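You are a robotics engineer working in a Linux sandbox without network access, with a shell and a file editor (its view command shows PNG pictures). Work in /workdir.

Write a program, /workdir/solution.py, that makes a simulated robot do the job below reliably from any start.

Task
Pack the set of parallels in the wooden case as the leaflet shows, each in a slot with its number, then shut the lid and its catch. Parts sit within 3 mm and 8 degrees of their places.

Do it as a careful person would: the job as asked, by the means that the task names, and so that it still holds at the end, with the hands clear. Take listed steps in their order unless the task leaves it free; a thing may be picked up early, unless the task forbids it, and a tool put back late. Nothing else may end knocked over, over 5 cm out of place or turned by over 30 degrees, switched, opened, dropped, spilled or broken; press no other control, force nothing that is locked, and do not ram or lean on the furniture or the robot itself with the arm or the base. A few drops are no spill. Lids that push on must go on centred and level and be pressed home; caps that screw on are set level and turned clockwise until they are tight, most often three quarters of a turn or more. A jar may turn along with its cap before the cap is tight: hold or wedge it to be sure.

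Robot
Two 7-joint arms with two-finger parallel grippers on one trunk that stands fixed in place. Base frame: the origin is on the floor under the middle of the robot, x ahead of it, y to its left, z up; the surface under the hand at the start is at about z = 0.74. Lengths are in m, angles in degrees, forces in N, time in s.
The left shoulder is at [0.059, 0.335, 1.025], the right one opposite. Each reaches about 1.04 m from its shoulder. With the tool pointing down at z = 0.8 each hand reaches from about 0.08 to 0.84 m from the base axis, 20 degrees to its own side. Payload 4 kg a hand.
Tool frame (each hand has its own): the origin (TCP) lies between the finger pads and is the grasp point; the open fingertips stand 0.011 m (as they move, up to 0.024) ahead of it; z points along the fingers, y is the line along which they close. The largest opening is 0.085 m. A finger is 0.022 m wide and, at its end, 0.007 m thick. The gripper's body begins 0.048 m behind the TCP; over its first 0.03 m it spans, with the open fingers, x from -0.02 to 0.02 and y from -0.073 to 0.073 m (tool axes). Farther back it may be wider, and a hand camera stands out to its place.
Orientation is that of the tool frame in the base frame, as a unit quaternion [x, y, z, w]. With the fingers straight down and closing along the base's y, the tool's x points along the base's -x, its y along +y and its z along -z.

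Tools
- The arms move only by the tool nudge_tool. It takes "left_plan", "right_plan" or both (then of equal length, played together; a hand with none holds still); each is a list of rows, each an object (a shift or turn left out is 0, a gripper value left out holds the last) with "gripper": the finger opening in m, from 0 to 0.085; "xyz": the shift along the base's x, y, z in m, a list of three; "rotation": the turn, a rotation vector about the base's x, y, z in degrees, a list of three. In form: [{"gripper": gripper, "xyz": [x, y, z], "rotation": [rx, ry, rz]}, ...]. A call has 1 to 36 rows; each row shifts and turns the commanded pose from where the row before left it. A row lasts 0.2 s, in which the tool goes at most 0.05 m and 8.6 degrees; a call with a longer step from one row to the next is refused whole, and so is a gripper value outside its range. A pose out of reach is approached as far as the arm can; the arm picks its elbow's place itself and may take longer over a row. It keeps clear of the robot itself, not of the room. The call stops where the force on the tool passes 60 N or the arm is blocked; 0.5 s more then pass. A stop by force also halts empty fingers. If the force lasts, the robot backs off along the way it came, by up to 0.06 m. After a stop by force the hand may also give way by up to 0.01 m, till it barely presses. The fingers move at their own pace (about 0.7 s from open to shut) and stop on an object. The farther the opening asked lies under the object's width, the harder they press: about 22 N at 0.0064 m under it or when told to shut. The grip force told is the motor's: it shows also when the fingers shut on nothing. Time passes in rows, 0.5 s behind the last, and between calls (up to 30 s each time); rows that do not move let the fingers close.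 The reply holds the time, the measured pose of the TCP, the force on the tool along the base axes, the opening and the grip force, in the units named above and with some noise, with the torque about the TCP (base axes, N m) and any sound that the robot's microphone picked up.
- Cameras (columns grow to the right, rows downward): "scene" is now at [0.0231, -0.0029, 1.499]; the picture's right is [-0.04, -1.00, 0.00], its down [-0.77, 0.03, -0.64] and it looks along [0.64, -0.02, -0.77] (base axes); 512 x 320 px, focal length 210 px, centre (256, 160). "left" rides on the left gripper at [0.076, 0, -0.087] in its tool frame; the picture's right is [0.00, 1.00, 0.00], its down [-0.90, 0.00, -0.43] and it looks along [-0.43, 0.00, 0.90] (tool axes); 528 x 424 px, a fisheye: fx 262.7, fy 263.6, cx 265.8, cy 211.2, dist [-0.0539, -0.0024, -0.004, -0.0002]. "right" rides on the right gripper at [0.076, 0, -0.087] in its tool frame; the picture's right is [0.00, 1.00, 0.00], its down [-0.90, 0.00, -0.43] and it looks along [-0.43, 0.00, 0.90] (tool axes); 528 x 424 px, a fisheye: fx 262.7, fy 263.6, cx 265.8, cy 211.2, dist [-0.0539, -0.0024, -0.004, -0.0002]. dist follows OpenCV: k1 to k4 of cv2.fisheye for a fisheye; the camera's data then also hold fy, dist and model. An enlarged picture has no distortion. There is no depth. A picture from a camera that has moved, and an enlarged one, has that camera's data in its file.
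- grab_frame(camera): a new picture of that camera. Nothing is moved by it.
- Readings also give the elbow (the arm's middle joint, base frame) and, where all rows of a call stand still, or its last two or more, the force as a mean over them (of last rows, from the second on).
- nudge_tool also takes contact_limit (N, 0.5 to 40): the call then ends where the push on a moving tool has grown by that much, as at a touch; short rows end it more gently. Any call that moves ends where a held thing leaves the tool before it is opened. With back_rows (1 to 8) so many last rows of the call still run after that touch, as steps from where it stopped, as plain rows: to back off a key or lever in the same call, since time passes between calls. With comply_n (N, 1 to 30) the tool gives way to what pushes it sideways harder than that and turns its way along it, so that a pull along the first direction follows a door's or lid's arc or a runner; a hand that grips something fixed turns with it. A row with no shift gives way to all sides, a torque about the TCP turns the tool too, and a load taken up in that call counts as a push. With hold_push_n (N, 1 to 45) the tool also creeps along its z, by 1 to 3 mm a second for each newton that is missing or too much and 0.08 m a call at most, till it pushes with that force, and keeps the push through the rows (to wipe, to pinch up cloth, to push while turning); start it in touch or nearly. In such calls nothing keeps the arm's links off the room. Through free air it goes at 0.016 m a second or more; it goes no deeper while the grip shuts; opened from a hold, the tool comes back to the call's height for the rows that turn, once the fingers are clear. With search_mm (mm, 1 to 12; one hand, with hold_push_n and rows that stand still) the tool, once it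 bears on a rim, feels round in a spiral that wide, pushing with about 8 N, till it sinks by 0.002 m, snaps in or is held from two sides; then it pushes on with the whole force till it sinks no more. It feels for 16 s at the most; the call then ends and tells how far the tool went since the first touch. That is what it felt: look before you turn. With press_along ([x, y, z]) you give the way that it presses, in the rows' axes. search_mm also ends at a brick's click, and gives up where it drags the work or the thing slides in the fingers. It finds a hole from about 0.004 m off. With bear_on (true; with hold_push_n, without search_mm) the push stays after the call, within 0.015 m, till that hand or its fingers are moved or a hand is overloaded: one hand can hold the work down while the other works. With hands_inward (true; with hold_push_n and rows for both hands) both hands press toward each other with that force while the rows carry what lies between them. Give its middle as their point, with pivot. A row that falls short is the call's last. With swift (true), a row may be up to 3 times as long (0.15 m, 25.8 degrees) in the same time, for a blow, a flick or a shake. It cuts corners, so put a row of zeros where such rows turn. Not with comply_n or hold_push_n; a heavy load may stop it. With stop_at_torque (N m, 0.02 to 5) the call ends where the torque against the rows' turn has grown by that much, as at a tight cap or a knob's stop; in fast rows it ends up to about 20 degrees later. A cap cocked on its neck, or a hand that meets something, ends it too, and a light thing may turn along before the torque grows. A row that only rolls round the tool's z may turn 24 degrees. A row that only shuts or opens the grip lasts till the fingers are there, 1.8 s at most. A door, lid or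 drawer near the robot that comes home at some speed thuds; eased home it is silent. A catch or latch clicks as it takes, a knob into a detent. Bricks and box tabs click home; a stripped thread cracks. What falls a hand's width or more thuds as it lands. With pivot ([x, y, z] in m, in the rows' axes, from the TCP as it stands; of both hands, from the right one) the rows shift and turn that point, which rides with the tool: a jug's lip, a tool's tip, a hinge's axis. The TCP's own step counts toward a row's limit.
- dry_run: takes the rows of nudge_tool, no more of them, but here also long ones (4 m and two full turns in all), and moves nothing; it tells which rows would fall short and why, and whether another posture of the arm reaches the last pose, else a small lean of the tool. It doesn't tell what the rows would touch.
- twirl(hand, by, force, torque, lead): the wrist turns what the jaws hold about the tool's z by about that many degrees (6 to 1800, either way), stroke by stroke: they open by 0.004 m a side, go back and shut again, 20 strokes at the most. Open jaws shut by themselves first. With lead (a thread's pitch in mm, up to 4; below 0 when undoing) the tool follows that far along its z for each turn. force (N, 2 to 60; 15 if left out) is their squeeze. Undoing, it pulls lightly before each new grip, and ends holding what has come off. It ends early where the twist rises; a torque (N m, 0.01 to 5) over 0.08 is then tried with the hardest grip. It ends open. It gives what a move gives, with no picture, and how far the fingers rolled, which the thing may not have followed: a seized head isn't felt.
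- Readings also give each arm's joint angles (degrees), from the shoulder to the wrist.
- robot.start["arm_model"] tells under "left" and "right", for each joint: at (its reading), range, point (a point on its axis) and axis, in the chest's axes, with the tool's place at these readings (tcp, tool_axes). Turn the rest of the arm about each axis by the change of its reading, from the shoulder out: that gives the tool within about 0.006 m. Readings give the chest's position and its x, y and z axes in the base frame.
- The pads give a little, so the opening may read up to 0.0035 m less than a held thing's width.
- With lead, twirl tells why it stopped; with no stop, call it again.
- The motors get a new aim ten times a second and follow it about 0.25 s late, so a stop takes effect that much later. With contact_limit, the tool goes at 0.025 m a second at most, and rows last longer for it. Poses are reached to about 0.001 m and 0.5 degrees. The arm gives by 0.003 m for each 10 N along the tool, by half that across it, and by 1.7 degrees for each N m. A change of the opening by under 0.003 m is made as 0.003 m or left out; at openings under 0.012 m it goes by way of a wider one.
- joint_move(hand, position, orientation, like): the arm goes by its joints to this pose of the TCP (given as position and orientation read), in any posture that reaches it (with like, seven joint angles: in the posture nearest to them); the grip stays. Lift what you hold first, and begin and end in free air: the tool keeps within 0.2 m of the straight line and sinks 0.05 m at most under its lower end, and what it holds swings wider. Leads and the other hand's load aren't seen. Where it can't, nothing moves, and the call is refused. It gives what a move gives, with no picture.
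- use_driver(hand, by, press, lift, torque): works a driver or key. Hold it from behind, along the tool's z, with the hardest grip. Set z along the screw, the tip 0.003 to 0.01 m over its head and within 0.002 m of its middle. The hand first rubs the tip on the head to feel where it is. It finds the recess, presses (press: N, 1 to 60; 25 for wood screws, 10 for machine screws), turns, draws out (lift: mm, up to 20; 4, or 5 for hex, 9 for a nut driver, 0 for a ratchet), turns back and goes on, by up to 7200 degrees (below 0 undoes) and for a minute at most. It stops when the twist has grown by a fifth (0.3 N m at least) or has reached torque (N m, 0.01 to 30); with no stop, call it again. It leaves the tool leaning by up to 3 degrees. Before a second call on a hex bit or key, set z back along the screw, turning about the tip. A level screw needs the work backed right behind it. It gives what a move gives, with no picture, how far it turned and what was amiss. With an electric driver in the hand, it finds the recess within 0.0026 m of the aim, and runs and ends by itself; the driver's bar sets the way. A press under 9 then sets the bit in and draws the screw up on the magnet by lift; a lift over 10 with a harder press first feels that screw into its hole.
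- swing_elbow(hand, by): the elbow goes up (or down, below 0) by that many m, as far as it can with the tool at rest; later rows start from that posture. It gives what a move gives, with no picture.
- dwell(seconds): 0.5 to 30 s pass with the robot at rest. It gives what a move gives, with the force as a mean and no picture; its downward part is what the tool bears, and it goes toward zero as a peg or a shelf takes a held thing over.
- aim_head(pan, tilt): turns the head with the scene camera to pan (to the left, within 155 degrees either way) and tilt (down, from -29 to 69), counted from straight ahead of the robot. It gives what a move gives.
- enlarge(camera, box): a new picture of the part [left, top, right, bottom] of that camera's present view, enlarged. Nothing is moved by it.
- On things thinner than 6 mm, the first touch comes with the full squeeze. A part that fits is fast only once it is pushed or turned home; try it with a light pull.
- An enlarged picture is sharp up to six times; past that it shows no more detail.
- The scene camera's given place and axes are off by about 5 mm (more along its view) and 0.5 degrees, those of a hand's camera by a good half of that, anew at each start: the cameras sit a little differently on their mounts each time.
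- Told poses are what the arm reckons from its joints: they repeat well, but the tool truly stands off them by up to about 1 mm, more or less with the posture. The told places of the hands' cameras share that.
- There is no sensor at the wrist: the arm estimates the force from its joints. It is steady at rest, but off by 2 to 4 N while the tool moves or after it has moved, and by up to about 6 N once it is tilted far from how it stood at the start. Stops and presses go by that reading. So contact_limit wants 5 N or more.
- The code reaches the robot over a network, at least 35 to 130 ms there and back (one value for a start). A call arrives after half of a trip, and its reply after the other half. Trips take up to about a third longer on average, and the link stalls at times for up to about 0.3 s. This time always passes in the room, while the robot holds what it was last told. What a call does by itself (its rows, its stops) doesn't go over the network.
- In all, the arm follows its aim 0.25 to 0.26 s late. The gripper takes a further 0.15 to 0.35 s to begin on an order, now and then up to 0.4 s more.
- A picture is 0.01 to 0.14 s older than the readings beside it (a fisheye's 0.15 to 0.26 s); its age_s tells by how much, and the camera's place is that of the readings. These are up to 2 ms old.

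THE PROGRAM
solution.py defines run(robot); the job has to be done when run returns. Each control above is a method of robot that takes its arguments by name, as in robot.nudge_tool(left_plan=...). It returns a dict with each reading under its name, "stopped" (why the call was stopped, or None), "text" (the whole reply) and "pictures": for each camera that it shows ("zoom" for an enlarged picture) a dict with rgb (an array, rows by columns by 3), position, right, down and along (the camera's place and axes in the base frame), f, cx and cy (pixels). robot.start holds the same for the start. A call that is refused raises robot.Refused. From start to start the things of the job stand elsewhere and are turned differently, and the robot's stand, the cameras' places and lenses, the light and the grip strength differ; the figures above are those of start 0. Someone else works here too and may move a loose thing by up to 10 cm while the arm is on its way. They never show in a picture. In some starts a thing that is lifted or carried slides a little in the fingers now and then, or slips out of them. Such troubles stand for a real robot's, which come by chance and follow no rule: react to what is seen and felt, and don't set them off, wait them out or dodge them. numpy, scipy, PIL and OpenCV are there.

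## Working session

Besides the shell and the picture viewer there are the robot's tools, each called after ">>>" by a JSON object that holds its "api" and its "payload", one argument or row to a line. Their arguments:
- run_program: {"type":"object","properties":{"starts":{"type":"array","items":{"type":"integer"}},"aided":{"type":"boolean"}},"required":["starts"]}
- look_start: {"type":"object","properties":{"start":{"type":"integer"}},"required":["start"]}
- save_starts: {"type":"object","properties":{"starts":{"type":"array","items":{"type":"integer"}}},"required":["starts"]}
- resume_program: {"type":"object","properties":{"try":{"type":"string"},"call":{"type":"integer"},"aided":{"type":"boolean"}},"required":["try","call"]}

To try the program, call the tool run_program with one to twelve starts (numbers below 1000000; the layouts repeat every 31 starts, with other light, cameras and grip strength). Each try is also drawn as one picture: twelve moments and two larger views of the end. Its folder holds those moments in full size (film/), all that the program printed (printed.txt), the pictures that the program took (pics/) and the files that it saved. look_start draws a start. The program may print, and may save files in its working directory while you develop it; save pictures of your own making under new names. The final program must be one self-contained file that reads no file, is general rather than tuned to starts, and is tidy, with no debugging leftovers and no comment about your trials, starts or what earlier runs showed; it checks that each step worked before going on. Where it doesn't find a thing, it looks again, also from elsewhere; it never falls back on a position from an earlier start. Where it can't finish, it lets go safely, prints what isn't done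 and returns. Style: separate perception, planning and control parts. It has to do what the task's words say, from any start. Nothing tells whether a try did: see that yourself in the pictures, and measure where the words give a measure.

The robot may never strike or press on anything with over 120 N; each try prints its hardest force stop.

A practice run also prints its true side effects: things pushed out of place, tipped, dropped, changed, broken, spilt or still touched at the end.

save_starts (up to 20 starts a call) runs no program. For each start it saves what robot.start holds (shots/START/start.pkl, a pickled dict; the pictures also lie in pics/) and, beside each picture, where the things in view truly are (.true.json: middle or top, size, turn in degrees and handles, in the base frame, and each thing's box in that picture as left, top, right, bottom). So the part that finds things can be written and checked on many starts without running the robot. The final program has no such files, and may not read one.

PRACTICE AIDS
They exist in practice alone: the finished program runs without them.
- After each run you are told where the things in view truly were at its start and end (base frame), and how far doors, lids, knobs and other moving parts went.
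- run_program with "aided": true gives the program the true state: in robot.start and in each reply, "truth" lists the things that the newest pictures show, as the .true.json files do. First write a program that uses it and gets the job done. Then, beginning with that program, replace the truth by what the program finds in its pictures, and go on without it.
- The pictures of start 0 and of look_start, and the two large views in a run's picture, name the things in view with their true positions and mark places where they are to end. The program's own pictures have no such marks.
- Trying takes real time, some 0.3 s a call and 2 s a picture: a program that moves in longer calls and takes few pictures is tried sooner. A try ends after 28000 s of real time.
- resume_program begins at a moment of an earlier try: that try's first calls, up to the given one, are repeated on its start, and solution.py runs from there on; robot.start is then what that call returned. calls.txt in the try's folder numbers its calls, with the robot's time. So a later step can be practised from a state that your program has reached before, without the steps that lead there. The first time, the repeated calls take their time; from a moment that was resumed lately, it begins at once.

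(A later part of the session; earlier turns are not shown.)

>>> {"api": "run_program", "payload": {
  "starts": [339,340,341,342,343,344,345,346,347,348,349,350]
}}

```text
start 339: the program ran to its end; ended at 865 s after 425 calls; force stops 0; side effects: none; picture: runs/047_start339/film.png
truly, at the start (base frame, m): wooden case middle [0.667, -0.006, 0.754], turned 126.0 degrees; steel parallel middle [0.486, 0.295, 0.76], turned -90.0 degrees; steel parallel middle [0.518, 0.295, 0.756], turned -90.0 degrees; steel parallel middle [0.55, 0.295, 0.766], turned -90.0 degrees; steel parallel middle [0.582, 0.295, 0.758], turned -90.0 degrees; steel parallel middle [0.614, 0.295, 0.764], turned -90.0 degrees; steel parallel middle [0.646, 0.295, 0.77], turned -90.0 degrees; steel parallel middle [0.678, 0.295, 0.762], turned -90.0 degrees; steel parallel middle [0.71, 0.295, 0.768], turned -90.0 degrees; steel parallel middle [0.486, -0.245, 0.758], turned -90.0 degrees; steel parallel middle [0.518, -0.245, 0.762], turned -90.0 degrees; steel parallel middle [0.55, -0.245, 0.756], turned -90.0 degrees; steel parallel middle [0.582, -0.245, 0.768], turned -90.0 degrees; steel parallel middle [0.614, -0.245, 0.76], turned -90.0 degrees; steel parallel middle [0.646, -0.245, 0.766], turned -90.0 degrees; steel parallel middle [0.678, -0.245, 0.77], turned -90.0 degrees
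truly, at the end (base frame, m): wooden case middle [0.593, 0.02, 0.754], turned 127.0 degrees; steel parallel middle [0.574, 0.097, 0.773], turned -53.0 degrees; steel parallel middle [0.698, 0.005, 0.769], turned -53.0 degrees; steel parallel middle [0.521, 0.057, 0.779], turned -53.0 degrees; steel parallel middle [0.592, 0.11, 0.771], turned -53.0 degrees; steel parallel middle [0.539, 0.07, 0.777], turned -53.0 degrees; steel parallel middle [0.575, -0.087, 0.783], turned -53.0 degrees; steel parallel middle [0.556, 0.083, 0.775], turned -53.0 degrees; steel parallel middle [0.503, 0.044, 0.781], turned -53.0 degrees; steel parallel middle [0.61, -0.062, 0.779], turned 127.0 degrees; steel parallel middle [0.485, 0.032, 0.783], turned -53.0 degrees; steel parallel middle [0.628, -0.048, 0.777], turned 127.0 degrees; oil phial middle [0.551, -0.013, 0.782], turned -85.0 degrees; deburring stone middle [0.613, 0.034, 0.77], turned 127.0 degrees; light module middle [0.513, -0.5, 0.761], turned -90.0 degrees; light module middle [0.513, -0.59, 0.761], turned -90.0 degrees

start 340: the program ran to its end; ended at 1018 s after 497 calls; force stops 0; side effects: none; picture: runs/047_start340/film.png
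truly, at the start (base frame, m): wooden case middle [0.663, -0.046, 0.754], turned 81.0 degrees; steel parallel middle [0.536, 0.245, 0.76], turned -90.0 degrees; steel parallel middle [0.568, 0.245, 0.756], turned -90.0 degrees; steel parallel middle [0.6, 0.245, 0.766], turned -90.0 degrees; steel parallel middle [0.632, 0.245, 0.758], turned -90.0 degrees; steel parallel middle [0.664, 0.245, 0.764], turned -90.0 degrees; steel parallel middle [0.696, 0.245, 0.77], turned -90.0 degrees; steel parallel middle [0.728, 0.245, 0.762], turned -90.0 degrees; steel parallel middle [0.76, 0.245, 0.768], turned -90.0 degrees; steel parallel middle [0.536, -0.295, 0.758], turned -90.0 degrees; steel parallel middle [0.568, -0.295, 0.762], turned -90.0 degrees; steel parallel middle [0.6, -0.295, 0.756], turned -90.0 degrees; steel parallel middle [0.632, -0.295, 0.768], turned -90.0 degrees; steel parallel middle [0.664, -0.295, 0.76], turned -90.0 degrees; steel parallel middle [0.696, -0.295, 0.766], turned -90.0 degrees; steel parallel middle [0.728, -0.295, 0.77], turned -90.0 degrees
truly, at the end (base frame, m): wooden case middle [0.612, -0.047, 0.754], turned 81.0 degrees; steel parallel middle [0.654, 0.021, 0.773], turned -99.0 degrees; steel parallel middle [0.698, 0.014, 0.769], turned -99.0 degrees; steel parallel middle [0.589, 0.031, 0.779], turned -99.0 degrees; steel parallel middle [0.676, 0.018, 0.771], turned -99.0 degrees; steel parallel middle [0.587, -0.117, 0.777], turned -99.0 degrees; steel parallel middle [0.522, -0.108, 0.783], turned -99.0 degrees; steel parallel middle [0.632, 0.024, 0.775], turned -99.0 degrees; steel parallel middle [0.544, -0.111, 0.781], turned -99.0 degrees; steel parallel middle [0.652, -0.127, 0.771], turned -99.0 degrees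; steel parallel middle [0.609, -0.12, 0.775], turned -99.0 degrees; steel parallel middle [0.674, -0.131, 0.769], turned -99.0 degrees; steel parallel middle [0.567, 0.036, 0.781], turned -99.0 degrees; steel parallel middle [0.631, -0.124, 0.773], turned -99.0 degrees; steel parallel middle [0.565, -0.113, 0.779], turned -99.0 degrees; steel parallel middle [0.546, 0.04, 0.783], turned -99.0 degrees
Trouble: the oilstone is not where it was.
Trouble: the 42 mm parallel does not sit right in its place.
Trouble: the 34 mm parallel slipped out of the fingers.
Trouble: the 30 mm parallel slipped out of the fingers.

start 341: the program ran to its end; ended at 1079 s after 468 calls; force stops 0; side effects: none; picture: runs/047_start341/film.png
truly, at the start (base frame, m): wooden case middle [0.636, 0.026, 0.754], turned -177.0 degrees; steel parallel middle [0.536, 0.295, 0.76], turned -90.0 degrees; steel parallel middle [0.568, 0.295, 0.756], turned -90.0 degrees; steel parallel middle [0.6, 0.295, 0.766], turned -90.0 degrees; steel parallel middle [0.632, 0.295, 0.758], turned -90.0 degrees; steel parallel middle [0.664, 0.295, 0.764], turned -90.0 degrees; steel parallel middle [0.696, 0.295, 0.77], turned -90.0 degrees; steel parallel middle [0.728, 0.295, 0.762], turned -90.0 degrees; steel parallel middle [0.76, 0.295, 0.768], turned -90.0 degrees; steel parallel middle [0.536, -0.245, 0.758], turned -90.0 degrees; steel parallel middle [0.568, -0.245, 0.762], turned -90.0 degrees; steel parallel middle [0.6, -0.245, 0.756], turned -90.0 degrees; steel parallel middle [0.632, -0.245, 0.768], turned -90.0 degrees; steel parallel middle [0.664, -0.245, 0.76], turned -90.0 degrees; steel parallel middle [0.696, -0.245, 0.766], turned -90.0 degrees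; steel parallel middle [0.728, -0.245, 0.77], turned -90.0 degrees
truly, at the end (base frame, m): wooden case middle [0.636, 0.026, 0.754], turned -177.0 degrees; steel parallel middle [0.71, 0.06, 0.773], turned 2.0 degrees; steel parallel middle [0.708, 0.104, 0.769], turned 3.0 degrees; steel parallel middle [0.565, -0.013, 0.779], turned 2.0 degrees; steel parallel middle [0.561, 0.075, 0.771], turned 2.0 degrees; steel parallel middle [0.564, 0.009, 0.777], turned 3.0 degrees; steel parallel middle [0.567, -0.057, 0.783], turned 2.0 degrees; steel parallel middle [0.563, 0.031, 0.775], turned 3.0 degrees; steel parallel middle [0.713, -0.028, 0.781], turned 3.0 degrees; oil phial middle [0.639, -0.029, 0.782], turned 155.0 degrees; deburring stone middle [0.636, 0.052, 0.77], turned 3.0 degrees; light module middle [0.563, -0.5, 0.761], turned -90.0 degrees; light module middle [0.563, -0.59, 0.761], turned -90.0 degrees; light module middle [0.658, -0.5, 0.761], turned -90.0 degrees; terminal housing middle [0.563, -0.68, 0.761], turned -90.0 degrees; light module middle [0.658, -0.59, 0.761], turned -90.0 degrees
Trouble: the oilstone had to be pushed.
Trouble: the 34 mm parallel slipped out of the fingers.
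Trouble: the 30 mm parallel slipped out of the fingers.

start 342: the program ran to its end; ended at 1122 s after 518 calls; force stops 0; side effects: none; picture: runs/047_start342/film.png
truly, at the start (base frame, m): wooden case middle [0.679, -0.017, 0.754], turned 82.0 degrees; steel parallel middle [0.536, 0.245, 0.76], turned -90.0 degrees; steel parallel middle [0.568, 0.245, 0.756], turned -90.0 degrees; steel parallel middle [0.6, 0.245, 0.766], turned -90.0 degrees; steel parallel middle [0.632, 0.245, 0.758], turned -90.0 degrees; steel parallel middle [0.664, 0.245, 0.764], turned -90.0 degrees; steel parallel middle [0.696, 0.245, 0.77], turned -90.0 degrees; steel parallel middle [0.728, 0.245, 0.762], turned -90.0 degrees; steel parallel middle [0.76, 0.245, 0.768], turned -90.0 degrees; steel parallel middle [0.536, -0.295, 0.758], turned -90.0 degrees; steel parallel middle [0.568, -0.295, 0.762], turned -90.0 degrees; steel parallel middle [0.6, -0.295, 0.756], turned -90.0 degrees; steel parallel middle [0.632, -0.295, 0.768], turned -90.0 degrees; steel parallel middle [0.664, -0.295, 0.76], turned -90.0 degrees; steel parallel middle [0.696, -0.295, 0.766], turned -90.0 degrees; steel parallel middle [0.728, -0.295, 0.77], turned -90.0 degrees
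truly, at the end (base frame, m): wooden case middle [0.605, -0.017, 0.754], turned 82.0 degrees; steel parallel middle [0.646, 0.051, 0.773], turned -98.0 degrees; steel parallel middle [0.69, 0.045, 0.769], turned -98.0 degrees; steel parallel middle [0.559, -0.086, 0.779], turned -98.0 degrees; steel parallel middle [0.668, 0.048, 0.771], turned -98.0 degrees; steel parallel middle [0.602, 0.058, 0.777], turned -99.0 degrees; steel parallel middle [0.516, -0.079, 0.783], turned -99.0 degrees; steel parallel middle [0.624, 0.054, 0.775], turned -98.0 degrees; steel parallel middle [0.537, -0.082, 0.781], turned -99.0 degrees; steel parallel middle [0.646, -0.097, 0.771], turned -98.0 degrees; steel parallel middle [0.603, -0.091, 0.775], turned -98.0 degrees; steel parallel middle [0.668, -0.1, 0.769], turned -98.0 degrees; steel parallel middle [0.559, 0.066, 0.781], turned -98.0 degrees; steel parallel middle [0.625, -0.094, 0.773], turned -98.0 degrees; steel parallel middle [0.581, 0.062, 0.779], turned -98.0 degrees; steel parallel middle [0.538, 0.069, 0.783], turned -98.0 degrees
Trouble: the 46 mm parallel slipped out of the fingers.
Trouble: the 34 mm parallel slipped out of the fingers.
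Trouble: the 34 mm parallel had to be pushed.
Trouble: the 34 mm parallel had to be pushed.
Trouble: the 30 mm parallel slipped out of the fingers.
Trouble: the 18 mm parallel slipped out of the fingers.

start 343: the program ran to its end; ended at 962 s after 473 calls; force stops 0; side effects: none; picture: runs/047_start343/film.png
truly, at the start (base frame, m): wooden case middle [0.676, 0.027, 0.754], turned 79.0 degrees; steel parallel middle [0.486, 0.295, 0.76], turned -90.0 degrees; steel parallel middle [0.518, 0.295, 0.756], turned -90.0 degrees; steel parallel middle [0.55, 0.295, 0.766], turned -90.0 degrees; steel parallel middle [0.582, 0.295, 0.758], turned -90.0 degrees; steel parallel middle [0.614, 0.295, 0.764], turned -90.0 degrees; steel parallel middle [0.646, 0.295, 0.77], turned -90.0 degrees; steel parallel middle [0.678, 0.295, 0.762], turned -90.0 degrees; steel parallel middle [0.71, 0.295, 0.768], turned -90.0 degrees; steel parallel middle [0.486, -0.245, 0.758], turned -90.0 degrees; steel parallel middle [0.518, -0.245, 0.762], turned -90.0 degrees; steel parallel middle [0.55, -0.245, 0.756], turned -90.0 degrees; steel parallel middle [0.582, -0.245, 0.768], turned -90.0 degrees; steel parallel middle [0.614, -0.245, 0.76], turned -90.0 degrees; steel parallel middle [0.646, -0.245, 0.766], turned -90.0 degrees; steel parallel middle [0.678, -0.245, 0.77], turned -90.0 degrees
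truly, at the end (base frame, m): wooden case middle [0.627, 0.028, 0.754], turned 79.0 degrees; steel parallel middle [0.671, 0.094, 0.773], turned 79.0 degrees; steel parallel middle [0.714, 0.085, 0.769], turned -101.0 degrees; steel parallel middle [0.606, 0.107, 0.779], turned 79.0 degrees; steel parallel middle [0.693, 0.09, 0.771], turned -101.0 degrees; steel parallel middle [0.628, 0.103, 0.777], turned -101.0 degrees; steel parallel middle [0.534, -0.03, 0.783], turned -101.0 degrees; steel parallel middle [0.649, 0.098, 0.775], turned -101.0 degrees; steel parallel middle [0.556, -0.034, 0.781], turned -101.0 degrees; steel parallel middle [0.621, -0.045, 0.775], turned -101.0 degrees; steel parallel middle [0.685, -0.058, 0.769], turned -101.0 degrees; steel parallel middle [0.585, 0.113, 0.781], turned -101.0 degrees; steel parallel middle [0.642, -0.05, 0.773], turned -101.0 degrees; steel parallel middle [0.578, -0.037, 0.779], turned -101.0 degrees; steel parallel middle [0.564, 0.117, 0.783], turned -101.0 degrees; steel parallel middle [0.599, -0.041, 0.777], turned -101.0 degrees
Trouble: the 42 mm parallel does not sit right in its place.
Trouble: the 34 mm parallel slipped out of the fingers.
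Trouble: the 22 mm parallel slipped out of the fingers.

start 344: the program ran to its end; ended at 900 s after 416 calls; force stops 0; side effects: none; picture: runs/047_start344/film.png
truly, at the start (base frame, m): wooden case middle [0.68, 0.015, 0.754], turned 36.0 degrees; steel parallel middle [0.486, 0.295, 0.76], turned -90.0 degrees; steel parallel middle [0.518, 0.295, 0.756], turned -90.0 degrees; steel parallel middle [0.55, 0.295, 0.766], turned -90.0 degrees; steel parallel middle [0.582, 0.295, 0.758], turned -90.0 degrees; steel parallel middle [0.614, 0.295, 0.764], turned -90.0 degrees; steel parallel middle [0.646, 0.295, 0.77], turned -90.0 degrees; steel parallel middle [0.678, 0.295, 0.762], turned -90.0 degrees; steel parallel middle [0.71, 0.295, 0.768], turned -90.0 degrees; steel parallel middle [0.486, -0.245, 0.758], turned -90.0 degrees; steel parallel middle [0.518, -0.245, 0.762], turned -90.0 degrees; steel parallel middle [0.55, -0.245, 0.756], turned -90.0 degrees; steel parallel middle [0.582, -0.245, 0.768], turned -90.0 degrees; steel parallel middle [0.614, -0.245, 0.76], turned -90.0 degrees; steel parallel middle [0.646, -0.245, 0.766], turned -90.0 degrees; steel parallel middle [0.678, -0.245, 0.77], turned -90.0 degrees
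truly, at the end (base frame, m): wooden case middle [0.657, 0.015, 0.754], turned 35.0 degrees; steel parallel middle [0.615, -0.052, 0.773], turned 35.0 degrees; steel parallel middle [0.639, -0.089, 0.769], turned 35.0 degrees; steel parallel middle [0.698, 0.087, 0.779], turned 35.0 degrees; steel parallel middle [0.602, -0.034, 0.775], turned -145.0 degrees; steel parallel middle [0.761, -0.002, 0.769], turned -145.0 degrees; steel parallel middle [0.564, 0.02, 0.781], turned -145.0 degrees; steel parallel middle [0.736, 0.033, 0.773], turned -145.0 degrees; steel parallel middle [0.577, 0.002, 0.779], turned -145.0 degrees; steel parallel middle [0.552, 0.038, 0.783], turned -145.0 degrees; steel parallel middle [0.59, -0.016, 0.777], turned -145.0 degrees; deburring stone middle [0.671, -0.005, 0.77], turned 35.0 degrees; light module middle [0.513, -0.5, 0.761], turned -90.0 degrees; light module middle [0.513, -0.59, 0.761], turned -90.0 degrees; light module middle [0.608, -0.5, 0.761], turned -90.0 degrees; light module middle [0.608, -0.59, 0.761], turned -90.0 degrees

start 345: the program ran to its end; ended at 857 s after 433 calls; force stops 0; side effects: none; picture: runs/047_start345/film.png
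truly, at the start (base frame, m): wooden case middle [0.733, -0.041, 0.754], turned 87.0 degrees; steel parallel middle [0.486, 0.245, 0.76], turned -90.0 degrees; steel parallel middle [0.518, 0.245, 0.756], turned -90.0 degrees; steel parallel middle [0.55, 0.245, 0.766], turned -90.0 degrees; steel parallel middle [0.582, 0.245, 0.758], turned -90.0 degrees; steel parallel middle [0.614, 0.245, 0.764], turned -90.0 degrees; steel parallel middle [0.646, 0.245, 0.77], turned -90.0 degrees; steel parallel middle [0.678, 0.245, 0.762], turned -90.0 degrees; steel parallel middle [0.71, 0.245, 0.768], turned -90.0 degrees; steel parallel middle [0.486, -0.295, 0.758], turned -90.0 degrees; steel parallel middle [0.518, -0.295, 0.762], turned -90.0 degrees; steel parallel middle [0.55, -0.295, 0.756], turned -90.0 degrees; steel parallel middle [0.582, -0.295, 0.768], turned -90.0 degrees; steel parallel middle [0.614, -0.295, 0.76], turned -90.0 degrees; steel parallel middle [0.646, -0.295, 0.766], turned -90.0 degrees; steel parallel middle [0.678, -0.295, 0.77], turned -90.0 degrees
truly, at the end (base frame, m): wooden case middle [0.609, -0.042, 0.754], turned 86.0 degrees; steel parallel middle [0.645, 0.029, 0.773], turned -94.0 degrees; steel parallel middle [0.689, 0.027, 0.769], turned -94.0 degrees; steel parallel middle [0.579, 0.034, 0.779], turned -94.0 degrees; steel parallel middle [0.667, 0.029, 0.771], turned -94.0 degrees; steel parallel middle [0.601, 0.032, 0.777], turned -94.0 degrees; steel parallel middle [0.525, -0.111, 0.783], turned -94.0 degrees; steel parallel middle [0.623, 0.031, 0.775], turned -94.0 degrees; steel parallel middle [0.547, -0.112, 0.781], turned -94.0 degrees; steel parallel middle [0.679, -0.12, 0.769], turned -94.0 degrees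; steel parallel middle [0.557, 0.037, 0.781], turned -94.0 degrees; steel parallel middle [0.635, -0.117, 0.773], turned -94.0 degrees; steel parallel middle [0.569, -0.112, 0.779], turned -94.0 degrees; steel parallel middle [0.535, 0.038, 0.783], turned -94.0 degrees; steel parallel middle [0.591, -0.114, 0.777], turned -94.0 degrees; oil phial middle [0.556, -0.038, 0.782], turned -7.0 degrees

start 346: the program ran to its end; ended at 947 s after 444 calls; force stops 0; side effects: none; picture: runs/047_start346/film.png
truly, at the start (base frame, m): wooden case middle [0.692, 0.086, 0.754], turned 178.0 degrees; steel parallel middle [0.536, 0.345, 0.76], turned -90.0 degrees; steel parallel middle [0.568, 0.345, 0.756], turned -90.0 degrees; steel parallel middle [0.6, 0.345, 0.766], turned -90.0 degrees; steel parallel middle [0.632, 0.345, 0.758], turned -90.0 degrees; steel parallel middle [0.664, 0.345, 0.764], turned -90.0 degrees; steel parallel middle [0.696, 0.345, 0.77], turned -90.0 degrees; steel parallel middle [0.728, 0.345, 0.762], turned -90.0 degrees; steel parallel middle [0.76, 0.345, 0.768], turned -90.0 degrees; steel parallel middle [0.536, -0.195, 0.758], turned -90.0 degrees; steel parallel middle [0.568, -0.195, 0.762], turned -90.0 degrees; steel parallel middle [0.6, -0.195, 0.756], turned -90.0 degrees; steel parallel middle [0.632, -0.195, 0.768], turned -90.0 degrees; steel parallel middle [0.664, -0.195, 0.76], turned -90.0 degrees; steel parallel middle [0.696, -0.195, 0.766], turned -90.0 degrees; steel parallel middle [0.728, -0.195, 0.77], turned -90.0 degrees
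truly, at the end (base frame, m): wooden case middle [0.692, 0.086, 0.754], turned 178.0 degrees; steel parallel middle [0.766, 0.114, 0.773], turned 178.0 degrees; steel parallel middle [0.769, 0.158, 0.769], turned 178.0 degrees; steel parallel middle [0.766, 0.048, 0.779], turned 178.0 degrees; steel parallel middle [0.768, 0.136, 0.771], turned 178.0 degrees; steel parallel middle [0.765, 0.07, 0.777], turned 178.0 degrees; steel parallel middle [0.765, 0.004, 0.783], turned 178.0 degrees; steel parallel middle [0.766, 0.092, 0.775], turned 178.0 degrees; steel parallel middle [0.765, 0.026, 0.781], turned 178.0 degrees; steel parallel middle [0.619, 0.14, 0.771], turned 178.0 degrees; steel parallel middle [0.619, 0.096, 0.775], turned 178.0 degrees; steel parallel middle [0.621, 0.162, 0.769], turned 178.0 degrees; steel parallel middle [0.617, 0.03, 0.781], turned -2.0 degrees; steel parallel middle [0.62, 0.118, 0.773], turned 178.0 degrees; steel parallel middle [0.618, 0.052, 0.779], turned -2.0 degrees; steel parallel middle [0.617, 0.008, 0.783], turned 178.0 degrees
Trouble: the 38 mm parallel does not sit right in its place.
Trouble: the 38 mm parallel does not sit right in its place.

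start 347: the program ran to its end; ended at 888 s after 403 calls; force stops 0; side effects: none; picture: runs/047_start347/film.png
truly, at the start (base frame, m): wooden case middle [0.669, -0.057, 0.754], turned -2.0 degrees; steel parallel middle [0.486, 0.295, 0.76], turned -90.0 degrees; steel parallel middle [0.518, 0.295, 0.756], turned -90.0 degrees; steel parallel middle [0.55, 0.295, 0.766], turned -90.0 degrees; steel parallel middle [0.582, 0.295, 0.758], turned -90.0 degrees; steel parallel middle [0.614, 0.295, 0.764], turned -90.0 degrees; steel parallel middle [0.646, 0.295, 0.77], turned -90.0 degrees; steel parallel middle [0.678, 0.295, 0.762], turned -90.0 degrees; steel parallel middle [0.71, 0.295, 0.768], turned -90.0 degrees; steel parallel middle [0.486, -0.245, 0.758], turned -90.0 degrees; steel parallel middle [0.518, -0.245, 0.762], turned -90.0 degrees; steel parallel middle [0.55, -0.245, 0.756], turned -90.0 degrees; steel parallel middle [0.582, -0.245, 0.768], turned -90.0 degrees; steel parallel middle [0.614, -0.245, 0.76], turned -90.0 degrees; steel parallel middle [0.646, -0.245, 0.766], turned -90.0 degrees; steel parallel middle [0.678, -0.245, 0.77], turned -90.0 degrees
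truly, at the end (base frame, m): wooden case middle [0.67, -0.057, 0.754], turned -2.0 degrees; steel parallel middle [0.595, -0.084, 0.773], turned -2.0 degrees; steel parallel middle [0.593, -0.128, 0.769], turned -2.0 degrees; steel parallel middle [0.598, -0.019, 0.779], turned -2.0 degrees; steel parallel middle [0.594, -0.106, 0.771], turned -2.0 degrees; steel parallel middle [0.597, -0.041, 0.777], turned -2.0 degrees; steel parallel middle [0.747, 0.02, 0.783], turned -2.0 degrees; steel parallel middle [0.596, -0.062, 0.775], turned -2.0 degrees; steel parallel middle [0.747, -0.002, 0.781], turned -2.0 degrees; steel parallel middle [0.742, -0.112, 0.771], turned 177.0 degrees; steel parallel middle [0.744, -0.068, 0.775], turned 178.0 degrees; steel parallel middle [0.741, -0.134, 0.769], turned 177.0 degrees; steel parallel middle [0.599, 0.004, 0.781], turned 178.0 degrees; steel parallel middle [0.743, -0.09, 0.773], turned 178.0 degrees; steel parallel middle [0.744, -0.024, 0.779], turned 178.0 degrees; steel parallel middle [0.6, 0.026, 0.783], turned 178.0 degrees

start 348: the program ran to its end; ended at 904 s after 412 calls; force stops 0; side effects: none; picture: runs/047_start348/film.png
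truly, at the start (base frame, m): wooden case middle [0.62, 0.006, 0.754], turned -12.0 degrees; steel parallel middle [0.486, 0.295, 0.76], turned -90.0 degrees; steel parallel middle [0.518, 0.295, 0.756], turned -90.0 degrees; steel parallel middle [0.55, 0.295, 0.766], turned -90.0 degrees; steel parallel middle [0.582, 0.295, 0.758], turned -90.0 degrees; steel parallel middle [0.614, 0.295, 0.764], turned -90.0 degrees; steel parallel middle [0.646, 0.295, 0.77], turned -90.0 degrees; steel parallel middle [0.678, 0.295, 0.762], turned -90.0 degrees; steel parallel middle [0.71, 0.295, 0.768], turned -90.0 degrees; steel parallel middle [0.486, -0.245, 0.758], turned -90.0 degrees; steel parallel middle [0.518, -0.245, 0.762], turned -90.0 degrees; steel parallel middle [0.55, -0.245, 0.756], turned -90.0 degrees; steel parallel middle [0.582, -0.245, 0.768], turned -90.0 degrees; steel parallel middle [0.614, -0.245, 0.76], turned -90.0 degrees; steel parallel middle [0.646, -0.245, 0.766], turned -90.0 degrees; steel parallel middle [0.678, -0.245, 0.77], turned -90.0 degrees
truly, at the end (base frame, m): wooden case middle [0.621, 0.006, 0.754], turned -12.0 degrees; steel parallel middle [0.556, 0.056, 0.779], turned 168.0 degrees; steel parallel middle [0.538, -0.03, 0.771], turned 168.0 degrees; steel parallel middle [0.697, 0.004, 0.777], turned -12.0 degrees; steel parallel middle [0.71, 0.069, 0.783], turned -12.0 degrees; steel parallel middle [0.547, 0.013, 0.775], turned -12.0 degrees; steel parallel middle [0.705, 0.048, 0.781], turned -12.0 degrees; steel parallel middle [0.692, -0.017, 0.775], turned 168.0 degrees; steel parallel middle [0.679, -0.081, 0.769], turned 168.0 degrees; steel parallel middle [0.56, 0.077, 0.781], turned 168.0 degrees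; steel parallel middle [0.686, -0.038, 0.773], turned 168.0 degrees; steel parallel middle [0.7, 0.027, 0.779], turned 168.0 degrees; steel parallel middle [0.565, 0.099, 0.783], turned 168.0 degrees; steel parallel middle [0.552, 0.034, 0.777], turned 168.0 degrees; oil phial middle [0.632, 0.059, 0.782], turned 125.0 degrees; deburring stone middle [0.616, -0.019, 0.77], turned -11.0 degrees

start 349: the program ran to its end; ended at 1026 s after 448 calls; force stops 0; side effects: none; picture: runs/047_start349/film.png
truly, at the start (base frame, m): wooden case middle [0.722, -0.113, 0.754], turned 150.0 degrees; steel parallel middle [0.486, 0.195, 0.76], turned -90.0 degrees; steel parallel middle [0.518, 0.195, 0.756], turned -90.0 degrees; steel parallel middle [0.55, 0.195, 0.766], turned -90.0 degrees; steel parallel middle [0.582, 0.195, 0.758], turned -90.0 degrees; steel parallel middle [0.614, 0.195, 0.764], turned -90.0 degrees; steel parallel middle [0.646, 0.195, 0.77], turned -90.0 degrees; steel parallel middle [0.678, 0.195, 0.762], turned -90.0 degrees; steel parallel middle [0.71, 0.195, 0.768], turned -90.0 degrees; steel parallel middle [0.486, -0.345, 0.758], turned -90.0 degrees; steel parallel middle [0.518, -0.345, 0.762], turned -90.0 degrees; steel parallel middle [0.55, -0.345, 0.756], turned -90.0 degrees; steel parallel middle [0.582, -0.345, 0.768], turned -90.0 degrees; steel parallel middle [0.614, -0.345, 0.76], turned -90.0 degrees; steel parallel middle [0.646, -0.345, 0.766], turned -90.0 degrees; steel parallel middle [0.678, -0.345, 0.77], turned -90.0 degrees
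truly, at the end (base frame, m): wooden case middle [0.699, -0.088, 0.754], turned 151.0 degrees; steel parallel middle [0.8, -0.06, 0.769], turned -29.0 degrees; steel parallel middle [0.746, -0.156, 0.779], turned 151.0 degrees; steel parallel middle [0.66, -0.007, 0.771], turned -29.0 degrees; steel parallel middle [0.627, -0.064, 0.777], turned -29.0 degrees; steel parallel middle [0.596, -0.122, 0.783], turned -29.0 degrees; steel parallel middle [0.638, -0.044, 0.775], turned -29.0 degrees; steel parallel middle [0.606, -0.103, 0.781], turned -29.0 degrees; oil phial middle [0.673, -0.136, 0.782], turned -28.0 degrees; deburring stone middle [0.712, -0.066, 0.77], turned 151.0 degrees; light module middle [0.513, -0.6, 0.761], turned -90.0 degrees; guide bar middle [0.603, 0.509, 0.746], turned 0.0 degrees; light module middle [0.608, -0.6, 0.761], turned -90.0 degrees; light module middle [0.513, -0.69, 0.761], turned -90.0 degrees; guide bar middle [0.603, 0.561, 0.746], turned 0.0 degrees; side rail middle [0.603, 0.613, 0.755], turned 0.0 degrees
Trouble: the oilstone had to be pushed.
Trouble: the 18 mm parallel slipped out of the fingers.

start 350: the program ran to its end; ended at 874 s after 400 calls; force stops 0; side effects: none; picture: runs/047_start350/film.png
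truly, at the start (base frame, m): wooden case middle [0.62, 0.037, 0.754], turned -172.0 degrees; steel parallel middle [0.486, 0.295, 0.76], turned -90.0 degrees; steel parallel middle [0.518, 0.295, 0.756], turned -90.0 degrees; steel parallel middle [0.55, 0.295, 0.766], turned -90.0 degrees; steel parallel middle [0.582, 0.295, 0.758], turned -90.0 degrees; steel parallel middle [0.614, 0.295, 0.764], turned -90.0 degrees; steel parallel middle [0.646, 0.295, 0.77], turned -90.0 degrees; steel parallel middle [0.678, 0.295, 0.762], turned -90.0 degrees; steel parallel middle [0.71, 0.295, 0.768], turned -90.0 degrees; steel parallel middle [0.486, -0.245, 0.758], turned -90.0 degrees; steel parallel middle [0.518, -0.245, 0.762], turned -90.0 degrees; steel parallel middle [0.55, -0.245, 0.756], turned -90.0 degrees; steel parallel middle [0.582, -0.245, 0.768], turned -90.0 degrees; steel parallel middle [0.614, -0.245, 0.76], turned -90.0 degrees; steel parallel middle [0.646, -0.245, 0.766], turned -90.0 degrees; steel parallel middle [0.678, -0.245, 0.77], turned -90.0 degrees
truly, at the end (base frame, m): wooden case middle [0.62, 0.037, 0.754], turned -172.0 degrees; steel parallel middle [0.69, 0.077, 0.773], turned 8.0 degrees; steel parallel middle [0.684, 0.121, 0.769], turned 8.0 degrees; steel parallel middle [0.699, 0.012, 0.779], turned 8.0 degrees; steel parallel middle [0.687, 0.099, 0.771], turned 8.0 degrees; steel parallel middle [0.696, 0.034, 0.777], turned 8.0 degrees; steel parallel middle [0.559, -0.052, 0.783], turned 8.0 degrees; steel parallel middle [0.692, 0.055, 0.775], turned 8.0 degrees; steel parallel middle [0.703, -0.01, 0.781], turned 8.0 degrees; steel parallel middle [0.55, 0.013, 0.777], turned -172.0 degrees; oil phial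 middle [0.628, -0.018, 0.782], turned 125.0 degrees; deburring stone middle [0.616, 0.063, 0.77], turned 8.0 degrees; light module middle [0.513, -0.5, 0.761], turned -90.0 degrees; light module middle [0.513, -0.59, 0.761], turned -90.0 degrees; light module middle [0.608, -0.5, 0.761], turned -90.0 degrees; light module middle [0.608, -0.59, 0.761], turned -90.0 degrees
```

```bash
cd /workdir && ls runs/047_start339 | grep -v pkl; grep -c . runs/047_start*/printed.txt; grep "TROUBLE\|!!\|PUSH\|STOPPED" runs/047_*/log.txt | cut -c1-170; grep -h "naming" runs/047_*/log.txt; tail -4 runs/047_start349/log.txt; ls dev
```

```text
calls.txt
film
film.png
log.txt
pics
printed.txt
solution.py
runs/047_start339/printed.txt:0
runs/047_start340/printed.txt:4
runs/047_start341/printed.txt:3
runs/047_start342/printed.txt:6
runs/047_start343/printed.txt:3
runs/047_start344/printed.txt:0
runs/047_start345/printed.txt:0
runs/047_start346/printed.txt:2
runs/047_start347/printed.txt:0
runs/047_start348/printed.txt:0
runs/047_start349/printed.txt:2
runs/047_start350/printed.txt:0
runs/047_start339/log.txt: 858.8 v105 !! left None ['heard: click'] False [ 29.8  63.4  36.2  58.3 -48.2  68.8 -29.1]
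runs/047_start340/log.txt: 201.5 v025 TROUBLE the oilstone is not where it was
runs/047_start340/log.txt: 451.5 v061 TROUBLE the 42 mm parallel does not sit right in its place
runs/047_start340/log.txt: 546.4 v072 !! right stopped in row 6 (right hand): the held thing left the tool; the commanded pose is now the measured one [] False [ 8.7 53.1
runs/047_start340/log.txt: 547.8 v072 TROUBLE the 34 mm parallel slipped out of the fingers
runs/047_start340/log.txt: 720.4 v094 !! right stopped in row 3 (right hand): the held thing left the tool; the commanded pose is now the measured one [] False [ -2.4  42
runs/047_start340/log.txt: 722.1 v094 TROUBLE the 30 mm parallel slipped out of the fingers
runs/047_start340/log.txt:1011.3 v127 !! right None ['heard: click'] False [ -1.1  70.9 -27.8  46.7  -5.3  61.4 -17.5]
runs/047_start341/log.txt: 264.8 v027 PUSH behind [  0. -67.   0.] tool z [ 0.45  0.46 -0.77] went [  1. -67.  -0.] [-3.   0.8  0. ]
runs/047_start341/log.txt: 266.0 v027 TROUBLE the oilstone had to be pushed
runs/047_start341/log.txt: 602.8 v064 !! right stopped in row 15 (right hand): the held thing left the tool; the commanded pose is now the measured one [] False [ 13.   6
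runs/047_start341/log.txt: 604.0 v064 TROUBLE the 34 mm parallel slipped out of the fingers
runs/047_start341/log.txt: 697.3 v074 !! left stopped in row 5 (left hand): the held thing left the tool; the commanded pose is now the measured one [] False [ 10.9  58. 
runs/047_start341/log.txt: 698.7 v074 TROUBLE the 30 mm parallel slipped out of the fingers
runs/047_start341/log.txt:1072.3 v112 !! left None ['heard: click'] False [ 20.1  53.3  11.   73.4 -20.4  53.5  86.4]
runs/047_start342/log.txt: 341.9 v046 TROUBLE the 46 mm parallel slipped out of the fingers
runs/047_start342/log.txt: 594.0 v075 TROUBLE the 34 mm parallel slipped out of the fingers
runs/047_start342/log.txt: 630.6 v079 PUSH behind [-0. 67.  0.] tool z [ 0.24  0.24 -0.94] went [-0. 65.  2.] [-0.8 -3.6  0.4]
runs/047_start342/log.txt: 631.8 v079 TROUBLE the 34 mm parallel had to be pushed
runs/047_start342/log.txt: 660.4 v083 PUSH behind [-1. 47.  0.] tool z [ 0.24  0.25 -0.94] went [-1. 48. -1.] [-1.1 -0.5 -0.3]
runs/047_start342/log.txt: 661.6 v083 TROUBLE the 34 mm parallel had to be pushed
runs/047_start342/log.txt: 787.5 v097 !! right stopped in row 3 (right hand): the held thing left the tool; the commanded pose is now the measured one [] False [-16.5  47
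runs/047_start342/log.txt: 789.0 v097 TROUBLE the 30 mm parallel slipped out of the fingers
runs/047_start342/log.txt: 979.6 v122 !! right stopped in row 3 (right hand): the held thing left the tool; the commanded pose is now the measured one [] False [-11.1  46
runs/047_start342/log.txt: 981.0 v122 TROUBLE the 18 mm parallel slipped out of the fingers
runs/047_start342/log.txt:1114.7 v135 !! right None ['heard: click'] False [  2.6  71.2 -25.2  45.   -7.9  62.2 -17.6]
runs/047_start343/log.txt: 381.2 v051 TROUBLE the 42 mm parallel does not sit right in its place
runs/047_start343/log.txt: 539.0 v070 !! right stopped in row 5 (right hand): the held thing left the tool; the commanded pose is now the measured one [] False [ 22.5  53
runs/047_start343/log.txt: 540.4 v070 TROUBLE the 34 mm parallel slipped out of the fingers
runs/047_start343/log.txt: 759.3 v099 !! left stopped in row 3 (left hand): the held thing left the tool; the commanded pose is now the measured one [] False [ -6.3  45.4
runs/047_start343/log.txt: 760.7 v099 TROUBLE the 22 mm parallel slipped out of the fingers
runs/047_start343/log.txt: 955.1 v120 !! right None ['heard: click'] False [  4.6  72.  -16.7  47.1 -29.3  56.1  -7.9]
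runs/047_start344/log.txt: 893.2 v097 !! right None ['heard: click'] False [ 25.2  64.3  24.8  51.3 -37.   63.8 -55. ]
runs/047_start345/log.txt: 849.4 v108 !! right None ['heard: click'] False [ -0.1  73.4 -17.9  43.7 -25.7  65.7  -0.5]
runs/047_start346/log.txt: 454.8 v052 TROUBLE the 38 mm parallel does not sit right in its place
runs/047_start346/log.txt: 487.4 v057 TROUBLE the 38 mm parallel does not sit right in its place
runs/047_start346/log.txt: 940.6 v102 !! left None ['heard: click'] False [  6.1  60.3  -4.4  56.8  -4.1  62.3 -94.4]
runs/047_start347/log.txt: 881.2 v092 !! right None ['heard: click'] False [ 13.2  55.8   4.8  66.9 -13.8  56.3  84.1]
runs/047_start348/log.txt: 896.9 v096 !! right None ['heard: click'] False [ 20.6  49.8   2.9  80.9 -12.5  46.3  67.5]
runs/047_start349/log.txt: 208.4 v023 PUSH behind [-83. -49.   0.] tool z [ 0.7   0.42 -0.57] went [-83. -50.   1.] [-0.8  1.7  4.1]
runs/047_start349/log.txt: 209.6 v023 TROUBLE the oilstone had to be pushed
runs/047_start349/log.txt: 864.6 v094 !! right stopped in row 24 (right hand): the held thing left the tool; the commanded pose is now the measured one [] False [  48.8  
runs/047_start349/log.txt: 866.1 v094 TROUBLE the 18 mm parallel slipped out of the fingers
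runs/047_start349/log.txt:1018.1 v107 !! left None ['heard: click'] False [ 24.5  63.3  10.1  53.9 -25.9  47.  111.3]
runs/047_start350/log.txt: 867.3 v092 !! left None ['heard: click'] False [ 22.3  49.7  13.7  82.3 -23.4  48.4  83.8]
  87.8 v011   naming [2.01 2.6  3.4 ]
  80.6 v011   naming [1.49 2.17 2.23]
  87.2 v011   naming [3.01 3.14 3.31]
  82.3 v011   naming [3.51 3.93 4.09]
  89.2 v011   naming [1.81 2.7  2.93]
  84.6 v011   naming [0.98 1.94 2.36]
  91.3 v011   naming [4.03 4.83 4.97]
  83.0 v011   naming [2.84 3.24 3.31]
  89.0 v011   naming [1.79 2.06 3.03]
  84.9 v011   naming [2.08 2.9  3.18]
  81.2 v011   naming [1.66 1.86 2.55]
  84.7 v011   naming [1.33 2.55 2.95]
 998.9 v106   lid [-2.3, -0.7, 0.4, -0.1, -1.1, -0.3] [-3.2 -6.  -1.3] 0.026
1005.6 v107   shut [-0.3, -0.4, 0.5, 0.0, 0.0, 0.4] 118 0.9576271186440678
1018.1 v107 !! left None ['heard: click'] False [ 24.5  63.3  10.1  53.9 -25.9  47.  111.3]
1018.1 v107   catch [-4.2, 0.4, -0.1, -0.4, -0.4, 0.0] [1.1 1.8 1.9] 1
bars.py
build.sh
cfg.py
chk.py
drops.py
ed.py
exp1.py
exp2.py
exp3.py
exp4.py
exp5.py
exp6.py
explore_base.py
final.py
geo.py
heights.py
heldtest.py
layouts.py
lib.py
log.py
metro.py
mkresume.py
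mont.py
names.py
nominal.py
odd.py
p1.py
p2.py
p3.py
p4.py
pp.py
pt.sh
r297.py
racks.py
rec.sh
regress.py
routes.py
scenes.py
sim.py
state.py
vs.py
vv.py
```

```bash
cd /workdir && grep -h -A1 "sizes" runs/047_*/log.txt | grep -v "^--" | paste - - | awk '{print}' | python3 -c "
import sys,re
import numpy as np
t=[];s=[]
for l in sys.stdin:
    a=re.findall(r'\[([^\]]*)\]',l)
    if len(a)<2: continue
    a=[np.array(x.split(),float) for x in a]
    t.append(a[0][0]); s.append(a[1][0])
    if a[0][0]<0.66: print(l.strip())
print(len(t),np.percentile(t,[0,2,5,25,50,100]))
"; cat src/60_close.py
```

```text
377.5 v052   sizes [0.63 0.46 0.44 0.3  0.17 0.17 0.2  0.3 ]	 377.5 v052   seated [0.6  0.32 0.33 0.31 0.45 0.17]
368.4 v051   sizes [0.65 0.51 0.5  0.33 0.28 0.19 0.18 0.32]	 368.4 v051   seated [0.6  0.33 0.33 0.28 0.31 0.19]
682.2 v091   sizes [0.65 0.49 0.48]	 682.2 v091   seated [0.58 0.3  0.41 0.29]
804.8 v107   sizes [0.64]	 804.8 v107   seated [0.55 0.26 0.3  0.32]
483.2 v056   sizes [0.33 0.37 0.36 0.32 0.14 0.32]	 483.2 v056   seated [ 0.33  0.41  0.41  0.2   0.68 -0.  ]
487.4 v057   sizes [0.43 0.47 0.51 0.51 0.51 0.34]	 487.4 v057   seated [0.44 0.61 0.34 0.13 0.67 0.11]
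200 [0.33   0.6498 0.67   0.71   0.73   0.8   ]
class Job(Packer):
    """The whole job, with the work on the case itself."""

    def draw_case_near(self):
        """Brings the case within easy reach, taking a new hold if it has not come all the way."""
        for spare in [20 * MM] + 5 * [5 * MM]:
            legs = plan_case_shifts(self.reaches, self.bench, spare)
            move = plan_drag(self.reaches, self.bench, sum(legs)) if legs else None
            log('DRAG', legs, move and move.cost)
            if move is None:
                return
            self.drag_case(move, legs)

    def drag_case(self, move, legs):
        """Slides the case by the seated oilstone, a little at a time, for as long as it is seen to follow."""
        bench, arm, start = self.bench, self.arm_of(move.reach), self.bench.case
        self.grasp(arm, move)
        hold, arm.load, twist = start.inverse() @ arm.tool, None, 0.0
        bench.parts.append(move.part)
        for shift in drag_stages(legs):
            before, tool = arm.tool.p, start.shifted(shift) @ hold
            free = arm.steer([tool.turned(twist * UP, tool.p)], 0.025, rest=1, contact_limit=25)
            bench.place_case(bench.case.shifted((arm.tool.p - before) * [1, 1, 0]))
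            _, found = self.measure_case(arm, move.part.box().points())
            log('  leg', show(start.shifted(shift).inverse() @ bench.case), ((bench.case.local(arm.tool.p) - hold.p) / MM).round(1), round(twist / DEG, 1), arm.read('wrist_force'))
            if not (free and found and np.linalg.norm(bench.case.local(arm.tool.p) - hold.p) < 7 * MM):
                break
            twist = np.clip(twist + 0.6 * wrap(start.yaw - bench.case.yaw), -6 * DEG, 6 * DEG)
        arm.follow([frame_pose(bench.case @ hold, arm.aim[3])], 0.025)
        arm.release(move.grip.opening)
        arm.shift(LIFT * UP)
        self.inspect(arm, move.part)

    def lower_lid(self):
        """Pinches the hasp by its edges, and eases the lid down by it."""
        bench, plan = self.bench, plan_lid(self.reaches, self.bench)
        if plan is None:
            raise Trouble('the lid is out of reach')
        arm, tools = self.arm_of(plan[0]), plan[1]
        back = -35 * MM * tools[0].R[:, 2]
        arm.travel(arm.reach.pose(tools[0].shifted(back)), bench.boxes(), HASP_GAP, rest=1)
        if not (arm.steer(tools[:1], rest=1, contact_limit=10) and arm.pinch(HASP_WIDTH)):
            arm.release(HASP_GAP)
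            arm.shift(back)
            raise Trouble('the hasp did not come between the fingers')
        arm.sweep(tools[1:], contact_limit=20)
        log('  lid', show(tools[-1].inverse() @ arm.tool), arm.read('wrist_force'), arm.read('grip_width'))
        arm.release(HASP_GAP)
        arm.shift(bench.case.R @ np.array([0, -12, 80]) * MM)

    def shut_lid(self):
        bench = self.bench
        for _ in range(3):
            with attempt():
                self.lower_lid()
            if self.see_lid_shut():
                return
            self.find_case_again(self.nearest_arm(bench.case.p))
        raise Trouble('the lid could not be shut')

    def see_lid_shut(self):
        """Looks whether the lid lies on the case, and measures the case by it."""
        bench, top = self.bench, self.bench.case.shifted(LID_DEPTH * UP)
        bench.lid = LID_OPEN
        arm = min(self.arms, key=lambda arm: level_distance(arm.aim, top.p))
        for view in self.close_views(arm, top(1.1 * rectangle(*CASE_HALF)), eyes_over(top.p, 0.28)):
            case = refine_shut_case(view, bench.case)
            if case is not None:
                bench.lid = 0.0
                bench.place_case(case)
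                return True
        return False

    def shut_catch(self):
        """Folds the hasp down with the fingertips, and presses it home till it clicks."""
        for _ in range(3):
            plan = plan_catch(self.reaches, self.bench)
            if plan is None:
                raise Trouble('the catch is out of reach')
            arm, tools = self.arm_of(plan[0]), plan[1]
            arm.travel(arm.reach.pose(tools[0].shifted(20 * MM * UP)), self.bench.boxes(), 0.0, rest=1)
            clicks = arm.clicks
            arm.sweep(tools, contact_limit=15)
            log('  catch', show(tools[-1].inverse() @ arm.tool), arm.read('wrist_force'), arm.clicks - clicks)
            arm.shift(-20 * MM * self.bench.case.R[:, 1])
            arm.shift(80 * MM * UP)
            if arm.clicks > clicks:
                return
            self.see_lid_shut()
        raise Trouble('the catch did not click')

    def pack_tools(self):
        """Packs the oilstone and the oil bottle, and brings the case within reach."""
        if go_straight(self.reaches, self.bench, BOTTLE):
            with attempt():
                self.pack(BOTTLE)
        for _ in range(3):
            with attempt():
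                self.pack(STONE)
                self.draw_case_near()
                return self.pack(BOTTLE)

    def pack_parallels(self):
        """Packs them from the tallest on; a part that can't be had waits till the others are gone."""
        for kind in [*PARALLELS.values(), *ALL_KINDS, *ALL_KINDS]:
            with attempt():
                self.pack(kind)
        left = [kind.name for kind in ALL_KINDS if self.bench.free_seats(kind)]
        if left:
            raise Trouble(f'there is an empty place for: {", ".join(left)}')

    def stand_clear(self):
        self.empty_hands()
        for arm in self.arms:
            self.rest(arm)


def run(robot):
    job = Job(robot)
    log(job=job)
    steps = [('finding the case and the parts', job.survey),
             ('packing the oilstone and the oil bottle', job.pack_tools),
             ('packing the parts', job.pack_parallels),
             ('shutting the lid', job.shut_lid),
             ('shutting the catch', job.shut_catch)]
    try:
        while steps:
            steps[0][1]()
            steps.pop(0)
    except (Hopeless, Trouble, robot.Refused) as trouble:
        print(f'Stopped: {trouble}. Not done: {"; ".join(name for name, _ in steps)}.')
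        log('STOPPED', trouble)
    try:
        if job.bench is not None:
            job.stand_clear()
    except (Trouble, robot.Refused) as trouble:
        print(f'The hands are not at rest: {trouble}.')
```

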